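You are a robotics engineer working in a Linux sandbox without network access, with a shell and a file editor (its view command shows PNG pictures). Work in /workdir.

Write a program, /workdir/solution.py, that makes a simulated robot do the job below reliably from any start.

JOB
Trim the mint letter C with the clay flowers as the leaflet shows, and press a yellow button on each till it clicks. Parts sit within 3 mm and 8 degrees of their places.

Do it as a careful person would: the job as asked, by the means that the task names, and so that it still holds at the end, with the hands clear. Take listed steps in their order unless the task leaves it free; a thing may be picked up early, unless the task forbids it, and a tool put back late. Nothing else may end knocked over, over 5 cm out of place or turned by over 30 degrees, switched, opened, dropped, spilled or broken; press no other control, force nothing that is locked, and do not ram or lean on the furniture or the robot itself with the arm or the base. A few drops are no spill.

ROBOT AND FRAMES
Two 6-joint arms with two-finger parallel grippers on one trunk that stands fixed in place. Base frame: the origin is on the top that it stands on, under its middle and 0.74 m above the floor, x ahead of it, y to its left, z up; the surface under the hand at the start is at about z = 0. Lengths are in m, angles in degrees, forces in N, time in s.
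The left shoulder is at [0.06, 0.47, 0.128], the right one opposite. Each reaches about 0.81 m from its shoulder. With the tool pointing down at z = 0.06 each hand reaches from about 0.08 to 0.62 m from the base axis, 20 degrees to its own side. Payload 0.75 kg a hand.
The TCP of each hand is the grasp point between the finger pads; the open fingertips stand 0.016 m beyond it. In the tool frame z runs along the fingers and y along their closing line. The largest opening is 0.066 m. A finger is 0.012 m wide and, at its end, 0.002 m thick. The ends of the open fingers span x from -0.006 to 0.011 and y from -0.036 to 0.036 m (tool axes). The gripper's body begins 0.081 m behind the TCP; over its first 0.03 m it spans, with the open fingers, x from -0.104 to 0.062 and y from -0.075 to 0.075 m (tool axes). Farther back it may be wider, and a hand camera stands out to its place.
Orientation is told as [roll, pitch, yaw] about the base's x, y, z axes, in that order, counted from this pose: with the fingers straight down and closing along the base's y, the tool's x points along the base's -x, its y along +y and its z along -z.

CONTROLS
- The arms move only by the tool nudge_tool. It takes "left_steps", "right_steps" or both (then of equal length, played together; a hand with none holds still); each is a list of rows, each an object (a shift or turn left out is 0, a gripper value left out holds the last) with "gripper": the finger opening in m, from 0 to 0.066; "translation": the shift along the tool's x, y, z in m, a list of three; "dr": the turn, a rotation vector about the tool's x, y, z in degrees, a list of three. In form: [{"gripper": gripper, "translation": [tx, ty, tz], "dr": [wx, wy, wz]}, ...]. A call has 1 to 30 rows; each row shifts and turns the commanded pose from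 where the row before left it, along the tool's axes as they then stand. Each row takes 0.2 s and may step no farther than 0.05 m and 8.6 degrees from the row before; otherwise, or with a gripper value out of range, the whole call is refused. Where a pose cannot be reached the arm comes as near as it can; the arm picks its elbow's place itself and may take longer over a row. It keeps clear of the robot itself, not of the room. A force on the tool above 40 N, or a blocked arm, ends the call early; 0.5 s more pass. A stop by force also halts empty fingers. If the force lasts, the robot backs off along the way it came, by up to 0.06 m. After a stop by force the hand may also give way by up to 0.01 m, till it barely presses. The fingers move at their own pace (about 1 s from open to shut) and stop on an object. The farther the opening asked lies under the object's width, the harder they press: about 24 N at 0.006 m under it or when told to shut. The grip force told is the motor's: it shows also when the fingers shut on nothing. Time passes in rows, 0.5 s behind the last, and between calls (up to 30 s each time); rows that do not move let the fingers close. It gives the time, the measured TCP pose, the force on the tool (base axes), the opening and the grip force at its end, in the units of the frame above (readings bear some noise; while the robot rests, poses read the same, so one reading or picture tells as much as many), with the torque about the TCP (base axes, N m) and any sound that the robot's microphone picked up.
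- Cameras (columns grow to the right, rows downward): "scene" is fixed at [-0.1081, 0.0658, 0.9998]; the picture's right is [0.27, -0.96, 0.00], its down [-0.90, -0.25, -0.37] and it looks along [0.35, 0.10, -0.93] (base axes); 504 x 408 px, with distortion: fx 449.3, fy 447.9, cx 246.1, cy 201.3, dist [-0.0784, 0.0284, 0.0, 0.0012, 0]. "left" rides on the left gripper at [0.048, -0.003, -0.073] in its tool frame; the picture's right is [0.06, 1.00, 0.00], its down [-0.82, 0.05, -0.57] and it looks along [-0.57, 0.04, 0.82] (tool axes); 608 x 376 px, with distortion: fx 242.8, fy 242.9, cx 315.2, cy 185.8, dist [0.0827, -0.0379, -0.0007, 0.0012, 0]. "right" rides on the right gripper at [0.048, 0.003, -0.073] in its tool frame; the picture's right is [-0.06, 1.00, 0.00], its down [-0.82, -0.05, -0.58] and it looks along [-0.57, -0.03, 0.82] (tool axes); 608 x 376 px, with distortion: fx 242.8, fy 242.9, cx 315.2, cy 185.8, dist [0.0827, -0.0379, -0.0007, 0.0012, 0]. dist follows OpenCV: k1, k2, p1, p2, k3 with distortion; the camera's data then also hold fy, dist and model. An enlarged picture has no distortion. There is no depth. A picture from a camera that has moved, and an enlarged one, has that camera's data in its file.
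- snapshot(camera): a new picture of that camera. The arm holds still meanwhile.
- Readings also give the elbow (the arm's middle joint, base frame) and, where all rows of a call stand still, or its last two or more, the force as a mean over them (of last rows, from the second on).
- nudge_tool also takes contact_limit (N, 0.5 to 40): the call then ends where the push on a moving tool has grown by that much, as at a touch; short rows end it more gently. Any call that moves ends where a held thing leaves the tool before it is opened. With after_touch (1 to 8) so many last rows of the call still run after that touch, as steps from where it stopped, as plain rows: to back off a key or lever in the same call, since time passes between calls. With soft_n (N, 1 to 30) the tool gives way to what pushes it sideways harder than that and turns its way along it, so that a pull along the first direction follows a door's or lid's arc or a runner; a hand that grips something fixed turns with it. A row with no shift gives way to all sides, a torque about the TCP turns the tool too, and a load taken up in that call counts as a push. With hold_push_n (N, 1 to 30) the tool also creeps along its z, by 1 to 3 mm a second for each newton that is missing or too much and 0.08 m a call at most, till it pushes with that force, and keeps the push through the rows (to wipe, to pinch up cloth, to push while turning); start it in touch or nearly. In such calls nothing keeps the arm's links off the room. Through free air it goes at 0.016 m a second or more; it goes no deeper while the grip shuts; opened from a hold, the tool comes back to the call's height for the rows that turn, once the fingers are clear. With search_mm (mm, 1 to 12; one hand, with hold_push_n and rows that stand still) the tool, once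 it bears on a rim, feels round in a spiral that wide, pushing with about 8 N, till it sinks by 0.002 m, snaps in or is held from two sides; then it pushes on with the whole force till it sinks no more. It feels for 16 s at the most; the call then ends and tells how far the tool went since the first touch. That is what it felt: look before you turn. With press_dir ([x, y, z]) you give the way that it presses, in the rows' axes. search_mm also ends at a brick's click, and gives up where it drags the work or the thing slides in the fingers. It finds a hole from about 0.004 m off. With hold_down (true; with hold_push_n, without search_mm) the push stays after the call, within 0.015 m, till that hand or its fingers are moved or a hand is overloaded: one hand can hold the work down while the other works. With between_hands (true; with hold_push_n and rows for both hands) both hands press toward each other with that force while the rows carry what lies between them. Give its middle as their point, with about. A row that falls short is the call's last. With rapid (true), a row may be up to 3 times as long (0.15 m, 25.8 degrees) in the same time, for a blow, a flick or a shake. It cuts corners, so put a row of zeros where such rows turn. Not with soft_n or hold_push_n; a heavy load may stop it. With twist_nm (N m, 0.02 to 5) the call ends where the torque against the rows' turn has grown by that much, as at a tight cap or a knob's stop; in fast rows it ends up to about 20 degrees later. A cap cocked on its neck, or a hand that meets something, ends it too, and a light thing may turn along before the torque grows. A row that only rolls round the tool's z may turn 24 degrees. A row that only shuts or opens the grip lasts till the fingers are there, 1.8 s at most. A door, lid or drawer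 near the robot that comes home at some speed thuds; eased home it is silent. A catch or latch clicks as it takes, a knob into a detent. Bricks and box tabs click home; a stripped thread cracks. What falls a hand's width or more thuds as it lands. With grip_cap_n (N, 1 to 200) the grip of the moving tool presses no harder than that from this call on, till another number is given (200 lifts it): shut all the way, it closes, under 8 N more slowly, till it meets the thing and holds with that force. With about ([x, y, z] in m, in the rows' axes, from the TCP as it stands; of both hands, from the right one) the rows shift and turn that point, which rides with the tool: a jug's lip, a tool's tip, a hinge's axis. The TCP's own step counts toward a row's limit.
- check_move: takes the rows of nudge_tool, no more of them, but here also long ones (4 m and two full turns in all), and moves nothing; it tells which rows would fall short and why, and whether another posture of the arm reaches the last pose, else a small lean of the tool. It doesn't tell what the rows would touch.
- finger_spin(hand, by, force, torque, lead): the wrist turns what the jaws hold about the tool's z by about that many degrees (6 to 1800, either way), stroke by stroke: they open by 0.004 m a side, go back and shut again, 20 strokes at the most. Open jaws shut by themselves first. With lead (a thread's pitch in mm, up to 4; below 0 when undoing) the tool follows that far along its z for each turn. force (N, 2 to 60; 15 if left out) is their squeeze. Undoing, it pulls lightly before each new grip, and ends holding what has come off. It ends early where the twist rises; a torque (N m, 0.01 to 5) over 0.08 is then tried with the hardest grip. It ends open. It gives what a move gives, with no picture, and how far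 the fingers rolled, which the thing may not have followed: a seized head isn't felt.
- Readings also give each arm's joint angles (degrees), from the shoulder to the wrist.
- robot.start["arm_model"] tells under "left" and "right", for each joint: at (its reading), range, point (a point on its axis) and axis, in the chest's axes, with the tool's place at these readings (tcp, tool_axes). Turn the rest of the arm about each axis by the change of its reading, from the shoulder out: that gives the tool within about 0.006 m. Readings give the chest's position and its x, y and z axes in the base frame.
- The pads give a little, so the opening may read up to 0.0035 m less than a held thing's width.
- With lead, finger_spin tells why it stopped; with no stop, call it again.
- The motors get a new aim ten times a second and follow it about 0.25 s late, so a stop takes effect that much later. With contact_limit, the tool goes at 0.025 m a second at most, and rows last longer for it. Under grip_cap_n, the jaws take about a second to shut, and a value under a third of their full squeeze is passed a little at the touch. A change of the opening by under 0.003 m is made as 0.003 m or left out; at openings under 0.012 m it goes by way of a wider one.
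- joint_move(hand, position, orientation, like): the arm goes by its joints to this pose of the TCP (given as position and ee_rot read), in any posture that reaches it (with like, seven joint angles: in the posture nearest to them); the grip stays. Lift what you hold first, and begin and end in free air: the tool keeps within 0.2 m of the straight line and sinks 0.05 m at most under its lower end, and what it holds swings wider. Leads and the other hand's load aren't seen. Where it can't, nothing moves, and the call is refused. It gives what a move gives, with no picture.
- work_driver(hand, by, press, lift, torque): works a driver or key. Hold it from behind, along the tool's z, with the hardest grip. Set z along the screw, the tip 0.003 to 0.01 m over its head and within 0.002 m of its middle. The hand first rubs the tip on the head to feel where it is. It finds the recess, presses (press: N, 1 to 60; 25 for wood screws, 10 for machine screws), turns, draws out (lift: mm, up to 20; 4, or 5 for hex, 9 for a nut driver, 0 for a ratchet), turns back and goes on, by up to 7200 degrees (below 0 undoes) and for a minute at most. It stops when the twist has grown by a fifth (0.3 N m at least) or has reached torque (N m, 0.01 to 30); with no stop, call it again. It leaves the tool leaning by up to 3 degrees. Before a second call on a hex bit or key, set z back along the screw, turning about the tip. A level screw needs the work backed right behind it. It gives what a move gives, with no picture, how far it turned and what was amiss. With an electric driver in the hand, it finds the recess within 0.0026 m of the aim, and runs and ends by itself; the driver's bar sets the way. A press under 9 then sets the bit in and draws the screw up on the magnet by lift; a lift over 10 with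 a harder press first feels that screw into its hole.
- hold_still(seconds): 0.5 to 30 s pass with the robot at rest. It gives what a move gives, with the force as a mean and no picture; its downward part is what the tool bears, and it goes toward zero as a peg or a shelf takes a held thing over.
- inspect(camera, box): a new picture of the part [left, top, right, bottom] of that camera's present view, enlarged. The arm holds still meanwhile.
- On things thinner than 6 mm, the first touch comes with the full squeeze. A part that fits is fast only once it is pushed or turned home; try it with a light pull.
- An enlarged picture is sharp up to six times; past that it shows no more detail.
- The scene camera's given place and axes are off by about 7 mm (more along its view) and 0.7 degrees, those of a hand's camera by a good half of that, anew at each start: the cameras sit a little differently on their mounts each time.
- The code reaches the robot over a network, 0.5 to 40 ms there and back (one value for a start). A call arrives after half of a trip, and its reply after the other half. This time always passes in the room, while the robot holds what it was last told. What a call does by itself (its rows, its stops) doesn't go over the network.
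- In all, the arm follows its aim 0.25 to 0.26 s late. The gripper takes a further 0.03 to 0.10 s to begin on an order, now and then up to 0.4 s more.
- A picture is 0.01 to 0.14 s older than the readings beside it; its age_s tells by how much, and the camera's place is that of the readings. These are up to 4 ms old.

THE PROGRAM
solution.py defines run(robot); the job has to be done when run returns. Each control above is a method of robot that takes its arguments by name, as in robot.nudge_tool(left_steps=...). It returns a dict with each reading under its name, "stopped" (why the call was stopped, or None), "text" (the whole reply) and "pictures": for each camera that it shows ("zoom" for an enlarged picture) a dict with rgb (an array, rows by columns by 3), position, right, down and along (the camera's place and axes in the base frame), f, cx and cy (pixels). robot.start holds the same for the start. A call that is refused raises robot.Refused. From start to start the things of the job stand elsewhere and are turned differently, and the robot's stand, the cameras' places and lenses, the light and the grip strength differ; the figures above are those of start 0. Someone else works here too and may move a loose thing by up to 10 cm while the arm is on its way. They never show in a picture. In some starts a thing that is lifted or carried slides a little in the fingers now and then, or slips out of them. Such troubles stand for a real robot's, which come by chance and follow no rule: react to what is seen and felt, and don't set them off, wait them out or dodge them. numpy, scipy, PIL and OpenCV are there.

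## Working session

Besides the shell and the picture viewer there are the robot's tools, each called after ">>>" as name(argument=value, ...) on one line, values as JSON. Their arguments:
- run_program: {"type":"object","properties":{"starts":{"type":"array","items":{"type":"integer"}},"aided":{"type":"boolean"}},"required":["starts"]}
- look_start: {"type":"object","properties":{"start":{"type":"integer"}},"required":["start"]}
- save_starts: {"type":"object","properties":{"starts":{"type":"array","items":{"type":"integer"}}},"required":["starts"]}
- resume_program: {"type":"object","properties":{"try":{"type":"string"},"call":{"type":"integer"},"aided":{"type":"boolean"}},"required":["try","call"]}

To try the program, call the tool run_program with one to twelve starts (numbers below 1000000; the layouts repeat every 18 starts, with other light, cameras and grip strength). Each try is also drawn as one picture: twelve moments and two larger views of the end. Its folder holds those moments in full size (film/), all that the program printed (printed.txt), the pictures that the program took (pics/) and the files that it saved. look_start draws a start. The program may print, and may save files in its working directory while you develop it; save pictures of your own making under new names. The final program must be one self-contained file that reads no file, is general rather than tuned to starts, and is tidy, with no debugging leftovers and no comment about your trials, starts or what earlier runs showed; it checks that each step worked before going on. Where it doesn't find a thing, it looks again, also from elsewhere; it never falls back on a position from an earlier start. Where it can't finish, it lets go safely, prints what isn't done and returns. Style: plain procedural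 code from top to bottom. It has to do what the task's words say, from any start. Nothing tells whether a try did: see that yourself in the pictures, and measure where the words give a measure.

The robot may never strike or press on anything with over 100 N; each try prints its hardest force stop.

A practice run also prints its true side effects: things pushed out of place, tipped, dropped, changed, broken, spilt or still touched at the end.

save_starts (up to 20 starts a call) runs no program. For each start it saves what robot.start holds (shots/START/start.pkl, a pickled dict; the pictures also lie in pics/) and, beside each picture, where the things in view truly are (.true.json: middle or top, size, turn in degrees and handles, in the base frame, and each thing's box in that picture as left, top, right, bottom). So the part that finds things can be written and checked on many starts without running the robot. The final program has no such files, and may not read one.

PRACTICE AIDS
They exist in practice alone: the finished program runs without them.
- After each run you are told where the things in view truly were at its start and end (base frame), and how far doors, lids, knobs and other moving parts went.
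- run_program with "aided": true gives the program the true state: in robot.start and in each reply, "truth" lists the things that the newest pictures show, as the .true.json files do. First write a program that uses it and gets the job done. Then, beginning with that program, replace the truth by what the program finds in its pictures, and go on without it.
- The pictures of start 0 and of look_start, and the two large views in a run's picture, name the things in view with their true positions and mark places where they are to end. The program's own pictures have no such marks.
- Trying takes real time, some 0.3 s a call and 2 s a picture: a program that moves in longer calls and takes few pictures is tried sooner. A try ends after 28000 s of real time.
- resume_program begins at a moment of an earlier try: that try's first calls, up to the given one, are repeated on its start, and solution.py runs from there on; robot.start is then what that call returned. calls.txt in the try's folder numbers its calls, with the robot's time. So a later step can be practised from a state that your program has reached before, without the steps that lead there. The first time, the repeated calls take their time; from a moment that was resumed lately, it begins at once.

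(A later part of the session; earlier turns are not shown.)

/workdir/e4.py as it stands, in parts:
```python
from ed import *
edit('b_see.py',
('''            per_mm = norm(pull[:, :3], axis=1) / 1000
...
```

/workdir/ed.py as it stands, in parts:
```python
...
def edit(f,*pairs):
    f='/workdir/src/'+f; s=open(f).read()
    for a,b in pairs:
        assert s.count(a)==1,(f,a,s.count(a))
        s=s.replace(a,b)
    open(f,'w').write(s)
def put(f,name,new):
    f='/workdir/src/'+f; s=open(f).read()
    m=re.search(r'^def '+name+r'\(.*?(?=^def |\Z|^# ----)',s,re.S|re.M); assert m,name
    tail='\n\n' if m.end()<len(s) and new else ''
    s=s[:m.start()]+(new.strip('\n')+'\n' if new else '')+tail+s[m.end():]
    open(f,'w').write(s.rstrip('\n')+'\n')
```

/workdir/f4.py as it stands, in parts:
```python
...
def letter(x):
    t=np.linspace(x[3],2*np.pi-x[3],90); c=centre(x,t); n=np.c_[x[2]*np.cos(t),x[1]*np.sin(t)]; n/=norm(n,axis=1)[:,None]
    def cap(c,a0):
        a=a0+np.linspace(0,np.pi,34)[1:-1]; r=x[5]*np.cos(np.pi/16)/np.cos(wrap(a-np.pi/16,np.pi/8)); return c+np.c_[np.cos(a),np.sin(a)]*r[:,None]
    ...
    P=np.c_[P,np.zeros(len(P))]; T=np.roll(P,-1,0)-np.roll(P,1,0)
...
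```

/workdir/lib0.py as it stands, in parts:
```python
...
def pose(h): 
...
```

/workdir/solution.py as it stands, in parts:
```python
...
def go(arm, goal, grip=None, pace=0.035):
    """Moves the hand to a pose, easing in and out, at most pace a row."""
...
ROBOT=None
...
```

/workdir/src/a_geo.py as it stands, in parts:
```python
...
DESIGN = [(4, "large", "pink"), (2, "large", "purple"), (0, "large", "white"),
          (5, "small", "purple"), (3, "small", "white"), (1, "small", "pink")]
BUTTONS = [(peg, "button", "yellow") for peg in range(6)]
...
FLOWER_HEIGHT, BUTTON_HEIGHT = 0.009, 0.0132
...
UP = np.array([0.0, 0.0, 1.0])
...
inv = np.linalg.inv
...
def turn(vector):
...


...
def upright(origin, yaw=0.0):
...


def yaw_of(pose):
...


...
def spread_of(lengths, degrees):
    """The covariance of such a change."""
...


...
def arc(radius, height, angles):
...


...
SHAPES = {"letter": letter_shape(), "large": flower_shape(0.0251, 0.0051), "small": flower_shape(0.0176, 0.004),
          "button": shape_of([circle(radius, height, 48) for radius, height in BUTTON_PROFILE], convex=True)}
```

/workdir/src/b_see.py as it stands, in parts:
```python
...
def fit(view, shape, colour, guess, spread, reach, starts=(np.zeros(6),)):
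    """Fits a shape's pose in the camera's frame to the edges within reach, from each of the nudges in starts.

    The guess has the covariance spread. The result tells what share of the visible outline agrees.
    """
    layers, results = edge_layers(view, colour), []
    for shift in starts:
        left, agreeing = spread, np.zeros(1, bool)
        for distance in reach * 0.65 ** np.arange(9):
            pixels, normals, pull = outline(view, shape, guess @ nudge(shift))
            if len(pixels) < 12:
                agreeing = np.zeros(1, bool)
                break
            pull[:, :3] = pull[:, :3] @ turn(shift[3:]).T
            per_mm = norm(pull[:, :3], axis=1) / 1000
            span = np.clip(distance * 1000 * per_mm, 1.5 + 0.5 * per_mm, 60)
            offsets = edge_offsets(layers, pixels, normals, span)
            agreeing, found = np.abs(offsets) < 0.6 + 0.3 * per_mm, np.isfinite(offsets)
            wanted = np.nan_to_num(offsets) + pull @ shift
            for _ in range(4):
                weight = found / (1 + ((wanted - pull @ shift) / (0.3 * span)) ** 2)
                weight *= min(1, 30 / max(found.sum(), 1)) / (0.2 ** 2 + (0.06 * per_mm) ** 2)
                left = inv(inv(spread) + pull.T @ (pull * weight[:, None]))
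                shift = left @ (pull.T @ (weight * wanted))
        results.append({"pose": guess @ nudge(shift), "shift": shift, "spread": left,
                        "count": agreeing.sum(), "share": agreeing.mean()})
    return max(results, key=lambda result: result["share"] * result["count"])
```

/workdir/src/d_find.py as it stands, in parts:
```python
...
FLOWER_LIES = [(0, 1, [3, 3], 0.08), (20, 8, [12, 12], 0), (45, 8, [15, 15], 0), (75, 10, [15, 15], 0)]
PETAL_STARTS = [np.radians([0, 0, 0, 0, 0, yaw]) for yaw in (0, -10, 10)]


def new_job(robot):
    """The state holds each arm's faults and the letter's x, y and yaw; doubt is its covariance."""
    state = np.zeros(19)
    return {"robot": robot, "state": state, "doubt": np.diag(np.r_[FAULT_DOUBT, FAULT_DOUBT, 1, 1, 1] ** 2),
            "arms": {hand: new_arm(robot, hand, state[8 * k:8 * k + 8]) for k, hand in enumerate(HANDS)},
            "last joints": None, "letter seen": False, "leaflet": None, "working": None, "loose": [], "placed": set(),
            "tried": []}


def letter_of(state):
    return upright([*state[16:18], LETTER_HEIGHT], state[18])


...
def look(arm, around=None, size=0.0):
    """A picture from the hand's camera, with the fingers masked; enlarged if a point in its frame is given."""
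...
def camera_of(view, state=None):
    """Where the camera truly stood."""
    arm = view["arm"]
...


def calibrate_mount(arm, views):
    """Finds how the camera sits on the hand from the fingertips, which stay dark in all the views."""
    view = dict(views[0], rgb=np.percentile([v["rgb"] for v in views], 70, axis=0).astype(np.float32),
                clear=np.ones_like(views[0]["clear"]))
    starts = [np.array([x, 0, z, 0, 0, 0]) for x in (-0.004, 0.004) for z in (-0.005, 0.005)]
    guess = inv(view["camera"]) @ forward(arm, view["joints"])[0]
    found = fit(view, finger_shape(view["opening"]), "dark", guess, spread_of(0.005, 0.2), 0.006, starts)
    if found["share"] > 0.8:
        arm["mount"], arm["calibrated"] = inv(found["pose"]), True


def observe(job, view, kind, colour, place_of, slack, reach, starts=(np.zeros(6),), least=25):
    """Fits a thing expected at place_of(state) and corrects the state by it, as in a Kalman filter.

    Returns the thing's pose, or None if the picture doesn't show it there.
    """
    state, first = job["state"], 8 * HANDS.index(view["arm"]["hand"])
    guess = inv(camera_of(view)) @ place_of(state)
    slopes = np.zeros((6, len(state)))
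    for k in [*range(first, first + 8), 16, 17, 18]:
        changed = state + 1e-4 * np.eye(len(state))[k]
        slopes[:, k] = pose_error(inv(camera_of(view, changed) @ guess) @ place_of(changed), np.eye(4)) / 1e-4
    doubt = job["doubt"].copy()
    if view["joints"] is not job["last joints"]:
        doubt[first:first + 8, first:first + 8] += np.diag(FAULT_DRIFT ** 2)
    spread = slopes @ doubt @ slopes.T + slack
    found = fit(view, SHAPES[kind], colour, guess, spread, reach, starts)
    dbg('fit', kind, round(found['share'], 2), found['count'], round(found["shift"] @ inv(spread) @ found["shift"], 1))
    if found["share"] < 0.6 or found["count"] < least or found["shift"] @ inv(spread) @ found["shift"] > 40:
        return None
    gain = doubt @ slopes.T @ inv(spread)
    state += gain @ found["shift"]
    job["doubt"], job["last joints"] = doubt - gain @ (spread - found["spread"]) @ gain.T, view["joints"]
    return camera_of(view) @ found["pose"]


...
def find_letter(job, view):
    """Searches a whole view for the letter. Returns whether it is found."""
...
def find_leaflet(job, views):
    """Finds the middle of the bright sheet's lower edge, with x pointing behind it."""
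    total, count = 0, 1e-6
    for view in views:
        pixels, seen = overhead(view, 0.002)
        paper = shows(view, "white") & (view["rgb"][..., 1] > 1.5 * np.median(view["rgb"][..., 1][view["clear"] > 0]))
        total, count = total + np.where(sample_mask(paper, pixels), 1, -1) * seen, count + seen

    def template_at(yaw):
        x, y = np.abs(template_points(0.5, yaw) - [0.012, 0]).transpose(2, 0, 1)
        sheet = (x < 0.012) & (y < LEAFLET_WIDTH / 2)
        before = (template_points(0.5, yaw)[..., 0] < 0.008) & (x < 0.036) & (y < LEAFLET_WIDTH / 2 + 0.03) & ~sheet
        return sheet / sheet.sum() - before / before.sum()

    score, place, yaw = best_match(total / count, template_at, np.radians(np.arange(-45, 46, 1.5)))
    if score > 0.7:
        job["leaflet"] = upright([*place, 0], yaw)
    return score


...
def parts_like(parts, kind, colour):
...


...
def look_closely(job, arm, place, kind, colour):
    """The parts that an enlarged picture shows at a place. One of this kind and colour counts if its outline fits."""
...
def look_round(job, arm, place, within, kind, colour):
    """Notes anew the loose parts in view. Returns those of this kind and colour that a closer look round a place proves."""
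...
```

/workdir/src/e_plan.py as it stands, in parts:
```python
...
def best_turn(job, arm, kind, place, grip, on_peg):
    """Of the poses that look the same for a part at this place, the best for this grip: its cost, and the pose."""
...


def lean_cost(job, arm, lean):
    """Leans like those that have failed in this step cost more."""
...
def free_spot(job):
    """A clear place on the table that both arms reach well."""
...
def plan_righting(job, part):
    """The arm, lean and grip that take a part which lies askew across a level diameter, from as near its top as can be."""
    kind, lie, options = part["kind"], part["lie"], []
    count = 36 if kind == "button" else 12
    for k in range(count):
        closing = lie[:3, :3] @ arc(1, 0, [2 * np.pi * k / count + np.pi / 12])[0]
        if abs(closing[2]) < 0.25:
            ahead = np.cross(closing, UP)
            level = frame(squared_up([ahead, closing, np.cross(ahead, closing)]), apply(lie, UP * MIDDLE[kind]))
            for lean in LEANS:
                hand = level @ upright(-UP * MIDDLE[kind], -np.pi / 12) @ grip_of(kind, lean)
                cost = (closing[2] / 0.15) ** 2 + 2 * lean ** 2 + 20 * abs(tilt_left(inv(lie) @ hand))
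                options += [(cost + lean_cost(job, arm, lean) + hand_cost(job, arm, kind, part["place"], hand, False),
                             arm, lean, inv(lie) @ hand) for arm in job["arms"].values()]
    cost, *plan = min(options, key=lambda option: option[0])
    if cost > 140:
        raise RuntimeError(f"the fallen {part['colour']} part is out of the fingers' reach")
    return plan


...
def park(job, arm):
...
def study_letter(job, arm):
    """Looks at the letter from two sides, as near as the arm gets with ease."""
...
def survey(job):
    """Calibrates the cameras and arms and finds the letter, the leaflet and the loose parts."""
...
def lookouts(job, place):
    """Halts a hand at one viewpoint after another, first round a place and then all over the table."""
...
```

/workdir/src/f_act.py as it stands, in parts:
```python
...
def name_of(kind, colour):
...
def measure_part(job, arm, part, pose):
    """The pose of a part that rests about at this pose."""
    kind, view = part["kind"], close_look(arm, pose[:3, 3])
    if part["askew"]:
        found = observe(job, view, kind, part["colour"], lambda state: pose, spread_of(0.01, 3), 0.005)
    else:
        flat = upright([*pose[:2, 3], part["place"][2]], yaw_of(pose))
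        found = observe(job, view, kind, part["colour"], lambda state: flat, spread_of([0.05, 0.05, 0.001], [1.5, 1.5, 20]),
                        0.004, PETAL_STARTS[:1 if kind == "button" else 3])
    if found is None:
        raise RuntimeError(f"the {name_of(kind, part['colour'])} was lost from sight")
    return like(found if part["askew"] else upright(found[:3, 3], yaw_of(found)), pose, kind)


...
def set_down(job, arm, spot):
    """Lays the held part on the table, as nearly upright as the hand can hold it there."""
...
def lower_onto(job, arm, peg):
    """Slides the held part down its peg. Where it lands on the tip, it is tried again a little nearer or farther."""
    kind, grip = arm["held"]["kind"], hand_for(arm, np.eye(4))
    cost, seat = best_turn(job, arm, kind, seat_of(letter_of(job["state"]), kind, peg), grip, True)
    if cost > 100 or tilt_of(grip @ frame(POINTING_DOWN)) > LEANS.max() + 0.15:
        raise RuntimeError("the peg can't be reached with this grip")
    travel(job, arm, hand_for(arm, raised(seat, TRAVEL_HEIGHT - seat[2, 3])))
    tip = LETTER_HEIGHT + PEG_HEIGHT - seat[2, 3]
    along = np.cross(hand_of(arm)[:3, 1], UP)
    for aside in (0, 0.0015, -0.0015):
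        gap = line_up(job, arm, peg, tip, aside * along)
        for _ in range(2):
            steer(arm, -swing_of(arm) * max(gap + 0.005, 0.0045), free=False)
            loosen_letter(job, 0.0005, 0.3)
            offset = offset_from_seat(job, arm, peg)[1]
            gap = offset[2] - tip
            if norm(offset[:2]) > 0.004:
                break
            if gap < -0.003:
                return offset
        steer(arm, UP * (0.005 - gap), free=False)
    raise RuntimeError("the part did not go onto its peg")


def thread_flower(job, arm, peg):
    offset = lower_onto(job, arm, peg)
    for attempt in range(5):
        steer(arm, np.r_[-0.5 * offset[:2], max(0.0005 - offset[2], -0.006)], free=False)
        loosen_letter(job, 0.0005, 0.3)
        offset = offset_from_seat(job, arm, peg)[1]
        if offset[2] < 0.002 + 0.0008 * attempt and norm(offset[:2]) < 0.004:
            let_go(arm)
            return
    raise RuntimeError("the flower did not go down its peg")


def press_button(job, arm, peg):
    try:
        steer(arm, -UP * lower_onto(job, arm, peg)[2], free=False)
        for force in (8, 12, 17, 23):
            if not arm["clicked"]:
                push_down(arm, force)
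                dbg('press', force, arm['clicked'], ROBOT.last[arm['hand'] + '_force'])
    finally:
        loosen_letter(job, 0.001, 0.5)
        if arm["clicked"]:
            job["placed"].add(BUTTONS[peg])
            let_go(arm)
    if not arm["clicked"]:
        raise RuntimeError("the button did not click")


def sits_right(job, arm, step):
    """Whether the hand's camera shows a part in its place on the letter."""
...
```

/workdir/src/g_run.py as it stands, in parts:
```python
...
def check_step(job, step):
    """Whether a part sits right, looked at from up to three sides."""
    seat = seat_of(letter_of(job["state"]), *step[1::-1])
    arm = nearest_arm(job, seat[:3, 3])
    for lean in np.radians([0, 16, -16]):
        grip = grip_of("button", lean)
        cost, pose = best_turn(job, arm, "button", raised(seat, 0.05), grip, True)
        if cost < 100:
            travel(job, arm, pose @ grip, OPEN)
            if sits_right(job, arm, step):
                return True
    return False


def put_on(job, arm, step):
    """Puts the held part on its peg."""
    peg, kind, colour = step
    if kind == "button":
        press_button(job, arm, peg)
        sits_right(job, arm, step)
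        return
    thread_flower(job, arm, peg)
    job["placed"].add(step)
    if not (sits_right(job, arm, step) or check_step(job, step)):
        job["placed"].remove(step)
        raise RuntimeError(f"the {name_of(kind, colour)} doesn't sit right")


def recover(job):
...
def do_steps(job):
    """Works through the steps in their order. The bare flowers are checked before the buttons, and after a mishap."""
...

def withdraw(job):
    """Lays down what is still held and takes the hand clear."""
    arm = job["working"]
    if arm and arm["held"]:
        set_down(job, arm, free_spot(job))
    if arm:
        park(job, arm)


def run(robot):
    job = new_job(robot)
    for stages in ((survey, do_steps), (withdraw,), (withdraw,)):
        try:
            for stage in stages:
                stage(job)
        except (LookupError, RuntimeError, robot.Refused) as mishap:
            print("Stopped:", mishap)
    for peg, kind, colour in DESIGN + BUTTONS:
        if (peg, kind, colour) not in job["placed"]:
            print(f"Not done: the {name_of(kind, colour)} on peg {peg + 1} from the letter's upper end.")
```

View /workdir/v/a.png

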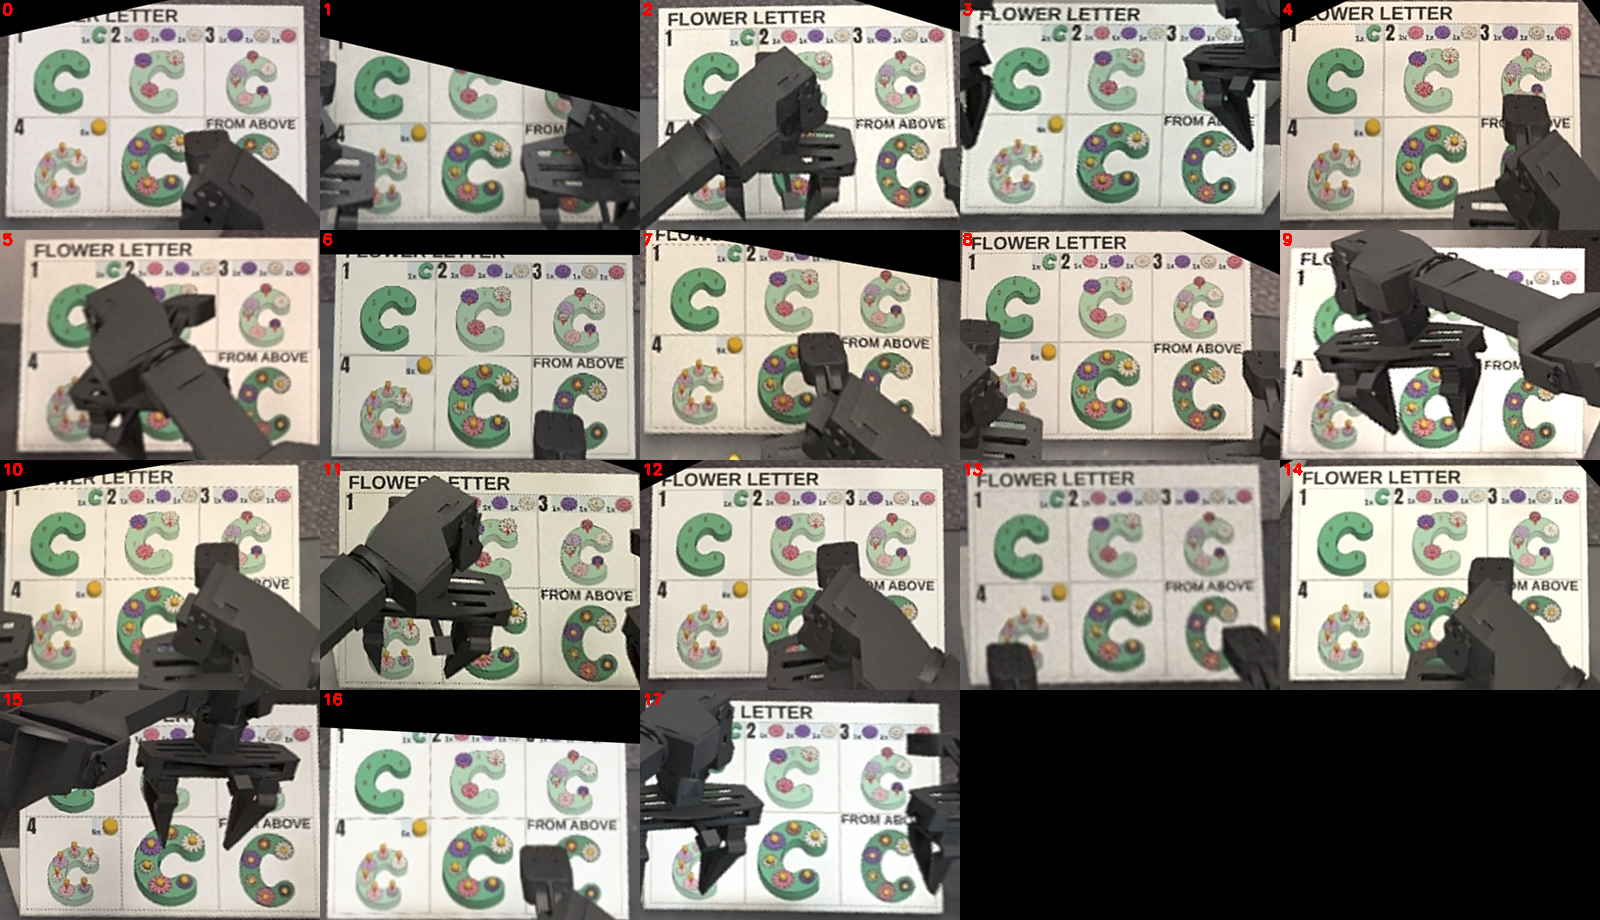

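```bash
cd /workdir && cat > final.sh <<'EOF'
#!/bin/bash
cd /workdir
cat src/[a-g]_*.py | grep -v -E '^\s*dbg\(' > solution.py
python3 -c "import ast;ast.parse(open('/workdir/solution.py').read())" && python3 -m pyflakes solution.py; grep -n -E "dbg|ROBOT|open\(|truth" solution.py; wc solution.py
EOF
chmod +x final.sh; ./final.sh; awk 'length>120{print FILENAME":"FNR": "$0}' src/[a-g]_*.py | grep -v "dbg("; python3 - <<'EOF'
import ast,re
s=open('/workdir/solution.py').read(); t=ast.parse(s)
names=[n.name for n in t.body if isinstance(n,ast.FunctionDef)]
for n in t.body:
    if isinstance(n,ast.Assign):
        for x in ast.walk(n.targets[0]):
            if isinstance(x,ast.Name): names.append(x.id)
print([n for n in names if len(re.findall(r'\b'+n+r'\b',s))<2])
for f in t.body:
    if isinstance(f,ast.FunctionDef):
        st={x.id for x in ast.walk(f) if isinstance(x,ast.Name) and isinstance(x.ctx,ast.Store)}|{a.arg for a in f.args.args}
        ld={x.id for x in ast.walk(f) if isinstance(x,ast.Name) and isinstance(x.ctx,ast.Load)}
        if st-ld-{'_'}: print(f.name,st-ld)
EOF
```

```text
 1450  8637 68533 solution.py
src/a_geo.py:143:     tip = arc(tip_radius - rounding, FLOWER_HEIGHT / 2, np.radians(np.linspace(-54, 54, 7))) + [radius - tip_radius, 0, 0]
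src/d_find.py:11: BUTTON_LIES = [(0, 1, [3, 3], 0.08), (180, 1, [3, 3], 0.05), (90, 12, [20, 2], 0.05), (40, 8, [15, 15], 0), (130, 8, [15, 15], 0)]
src/d_find.py:285:         return dict(part, place=np.r_[pose[:2, 3], ground], lie=upright([*pose[:2, 3], ground], yaw_of(pose)), askew=False)
src/d_find.py:317:     """Notes anew the loose parts in view. Returns those of this kind and colour that a closer look round a place proves."""
src/e_plan.py:114:         cost = ((lean - 0.06) / 0.33) ** 2 + lean_cost(job, arm, lean) + best_turn(job, arm, kind, source, grip, False)[0]
src/e_plan.py:150:     """The arm, lean and grip that take a part which lies askew across a level diameter, from as near its top as can be."""
src/e_plan.py:278:     return study_letter(job, arm) or any(find_letter(job, look(each)) for each in lookouts(job, letter_of(job["state"])[:3, 3]))
src/f_act.py:27:         found = observe(job, view, kind, part["colour"], lambda state: flat, spread_of([0.05, 0.05, 0.001], [1.5, 1.5, 20]),
src/f_act.py:39:     seen = look_round(job, arm, place, 0.05, kind, colour) or parts_like(look_closely(job, arm, place, kind, colour), kind, colour)
src/f_act.py:132:     """Brings the held part to where the shoulder's swing takes it onto the peg's tip, or aside of it. Returns the gap."""
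src/f_act.py:207:     found = fit(view, SHAPES[kind], colour, inv(camera_of(view)) @ seat, spread_of(0.002, [2, 2, 15]), 0.003, PETAL_STARTS)
src/g_run.py:9:     """Of flowers the surest sighting comes first. Buttons go from left to right, like their pegs, after any on the letter."""
[]
python3.13: No module named pyflakes
```

```bash
cd /workdir && cat > x3.py <<'EOF'
from ed import *
edit('a_geo.py',
('''    tip = arc(tip_radius - rounding, FLOWER_HEIGHT / 2, np.radians(np.linspace(-54, 54, 7))) + [radius - tip_radius, 0, 0]
    petals = [tip @ turn(UP * k * np.pi / 6).T for k in range(12)]
''','''    tip = arc(tip_radius - rounding, FLOWER_HEIGHT / 2, np.radians(np.linspace(-54, 54, 7)))
    petals = [(tip + [radius - tip_radius, 0, 0]) @ turn(UP * k * np.pi / 6).T for k in range(12)]
'''))
edit('d_find.py',
("(90, 12, [20, 2], 0.05), (40, 8, [15, 15], 0), (130","(90, 12, [20, 2], 0.05),\n               (40, 8, [15, 15], 0), (130"),
('''        return dict(part, place=np.r_[pose[:2, 3], ground], lie=upright([*pose[:2, 3], ground], yaw_of(pose)), askew=False)
''','''        place = np.r_[pose[:2, 3], ground]
        return dict(part, place=place, lie=upright(place, yaw_of(pose)), askew=False)
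'''),
('Notes anew the loose parts in view. Returns those of this kind and colour that a closer look round a place proves.',
 'Notes anew the loose parts in view. Returns those of this kind and colour that a closer look proves.'),
('''            "last joints": None, "letter seen": False, "leaflet": None, "working": None, "loose": [], "placed": set(),
            "tried": []}''','''            "last joints": None, "letter seen": False, "leaflet": None, "working": None, "last place": None,
            "loose": [], "placed": set(), "tried": []}'''),
('''        job["leaflet"] = upright([*place, 0], yaw)
    return score
''','''        job["leaflet"] = upright([*place, 0], yaw)
'''))
edit('e_plan.py',
('''        cost = ((lean - 0.06) / 0.33) ** 2 + lean_cost(job, arm, lean) + best_turn(job, arm, kind, source, grip, False)[0]
''','''        cost = ((lean - 0.06) / 0.33) ** 2 + lean_cost(job, arm, lean)
        cost += best_turn(job, arm, kind, source, grip, False)[0]
'''),
('The arm, lean and grip that take a part which lies askew across a level diameter, from as near its top as can be.',
 'The arm, lean and grip that take a fallen part across a level diameter, from as near its top as can be.'),
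("abs(closing[2]) < 0.25","abs(closing[2]) < 0.27"),
('''    return study_letter(job, arm) or any(find_letter(job, look(each)) for each in lookouts(job, letter_of(job["state"])[:3, 3]))
''','''    """Looks for the letter where it was last, then all over the table."""
    place = letter_of(job["state"])[:3, 3]
    return study_letter(job, arm) or any(find_letter(job, look(each)) for each in lookouts(job, place))
'''))
edit('f_act.py',
('''        found = observe(job, view, kind, part["colour"], lambda state: flat, spread_of([0.05, 0.05, 0.001], [1.5, 1.5, 20]),
                        0.004, PETAL_STARTS[:1 if kind == "button" else 3])
''','''        slack = spread_of([0.05, 0.05, 0.001], [1.5, 1.5, 20])
        found = observe(job, view, kind, part["colour"], lambda state: flat, slack, 0.004, seeds_for(kind))
'''),
('''    seen = look_round(job, arm, place, 0.05, kind, colour) or parts_like(look_closely(job, arm, place, kind, colour), kind, colour)
''','''    seen = (look_round(job, arm, place, 0.05, kind, colour)
            or parts_like(look_closely(job, arm, place, kind, colour), kind, colour))
'''),
("Brings the held part to where the shoulder's swing takes it onto the peg's tip, or aside of it. Returns the gap.",
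 "Brings the held part to where the shoulder's swing takes it onto the peg's tip, or aside. Returns the gap."),
('''    found = fit(view, SHAPES[kind], colour, inv(camera_of(view)) @ seat, spread_of(0.002, [2, 2, 15]), 0.003, PETAL_STARTS)
''','''    found = fit(view, SHAPES[kind], colour, inv(camera_of(view)) @ seat, spread_of(0.002, [2, 2, 15]), 0.003,
                seeds_for(kind))
'''),
('''def thread_flower(job, arm, peg):
''','''def thread_flower(job, arm, peg):
    """Lets the held flower down its peg till it lies on the letter, and lets go."""
'''),
('''def press_button(job, arm, peg):
''','''def press_button(job, arm, peg):
    """Sets the held button on its peg and presses, harder each time, till the click is heard."""
'''))
edit('d_find.py',
('PETAL_STARTS = [np.radians([0, 0, 0, 0, 0, yaw]) for yaw in (0, -10, 10)]\n',''),
('PETAL_STARTS[:1 if kind == "button" else 3])','seeds_for(kind))'),
('def letter_of(state):','''def seeds_for(kind):
    """The nudges from which a part's fit begins: a flower's petals may stand at any angle."""
    return [np.radians([0, 0, 0, 0, 0, yaw]) for yaw in ((0,) if kind == "button" else (0, -10, 10))]


def letter_of(state):'''),
("    starts = [np.array([x","    seeds = [np.array([x"),("0.006, starts)","0.006, seeds)"),
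("reach, starts=(np.zeros(6),), least","reach, seeds=(np.zeros(6),), least"),("spread, reach, starts)","spread, reach, seeds)"))
edit('b_see.py',("reach, starts=(np","reach, seeds=(np"),("nudges in starts","nudges in seeds"),("for shift in starts","for shift in seeds"))
edit('g_run.py',
('Of flowers the surest sighting comes first. Buttons go from left to right, like their pegs, after any on the letter.',
 'Of flowers the surest sighting comes first. Buttons go from left to right, after any lying on the letter.'),
("*step[1::-1])","kind, peg)"),
('''    """Whether a part sits right, looked at from up to three sides."""
''','''    """Whether a part sits right, looked at from up to three sides."""
    peg, kind, _ = step
'''))
put('g_run.py','put_on','''
def put_on(job, arm, step):
    """Puts the held part on its peg and checks it. A flower that sits wrong counts as loose; a button is fast."""
    peg, kind, colour = step
    if kind == "button":
        press_button(job, arm, peg)
    else:
        thread_flower(job, arm, peg)
    job["placed"].add(step)
    if not (sits_right(job, arm, step) or check_step(job, step)):
        if kind != "button":
            job["placed"].remove(step)
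        raise RuntimeError(f"the {name_of(kind, colour)} doesn't sit right")
''')
put('g_run.py','withdraw','''
def withdraw(job):
    """Lays down what is still held and takes the hand clear."""
    for _ in range(3):
        try:
            if job["working"] and job["working"]["held"]:
                set_down(job, job["working"], free_spot(job))
            if job["working"]:
                park(job, job["working"])
        except (RuntimeError, job["robot"].Refused) as mishap:
            print("Mishap:", mishap)
''')
put('g_run.py','run','''
def run(robot):
    job = new_job(robot)
    try:
        survey(job)
        do_steps(job)
    except Exception as trouble:
        print("Stopped:", trouble)
    withdraw(job)
    for peg, kind, colour in DESIGN + BUTTONS:
        if (peg, kind, colour) not in job["placed"]:
            print(f"Not done: the {name_of(kind, colour)} on peg {peg + 1} from the letter's upper end.")
''')
EOF
python3 x3.py && sed -i 's/ && python3 -m pyflakes solution.py//' final.sh && ./final.sh; awk 'length>120' solution.py; grep -n "PETAL\|starts" solution.py; python3 - <<'EOF'
import ast,builtins,symtable
s=open('/workdir/solution.py').read(); top=symtable.symtable(s,'s','exec'); G={x.get_name() for x in top.get_symbols() if x.is_assigned() or x.is_imported() or x.is_namespace()}
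def walk(t):
    for x in t.get_symbols():
        if x.is_global() and x.get_name() not in G and not hasattr(builtins,x.get_name()): print('undefined',t.get_name(),x.get_name())
    for c in t.get_children(): walk(c)
walk(top)
EOF
./build.sh
```

```text
 1466  8714 69102 solution.py
```

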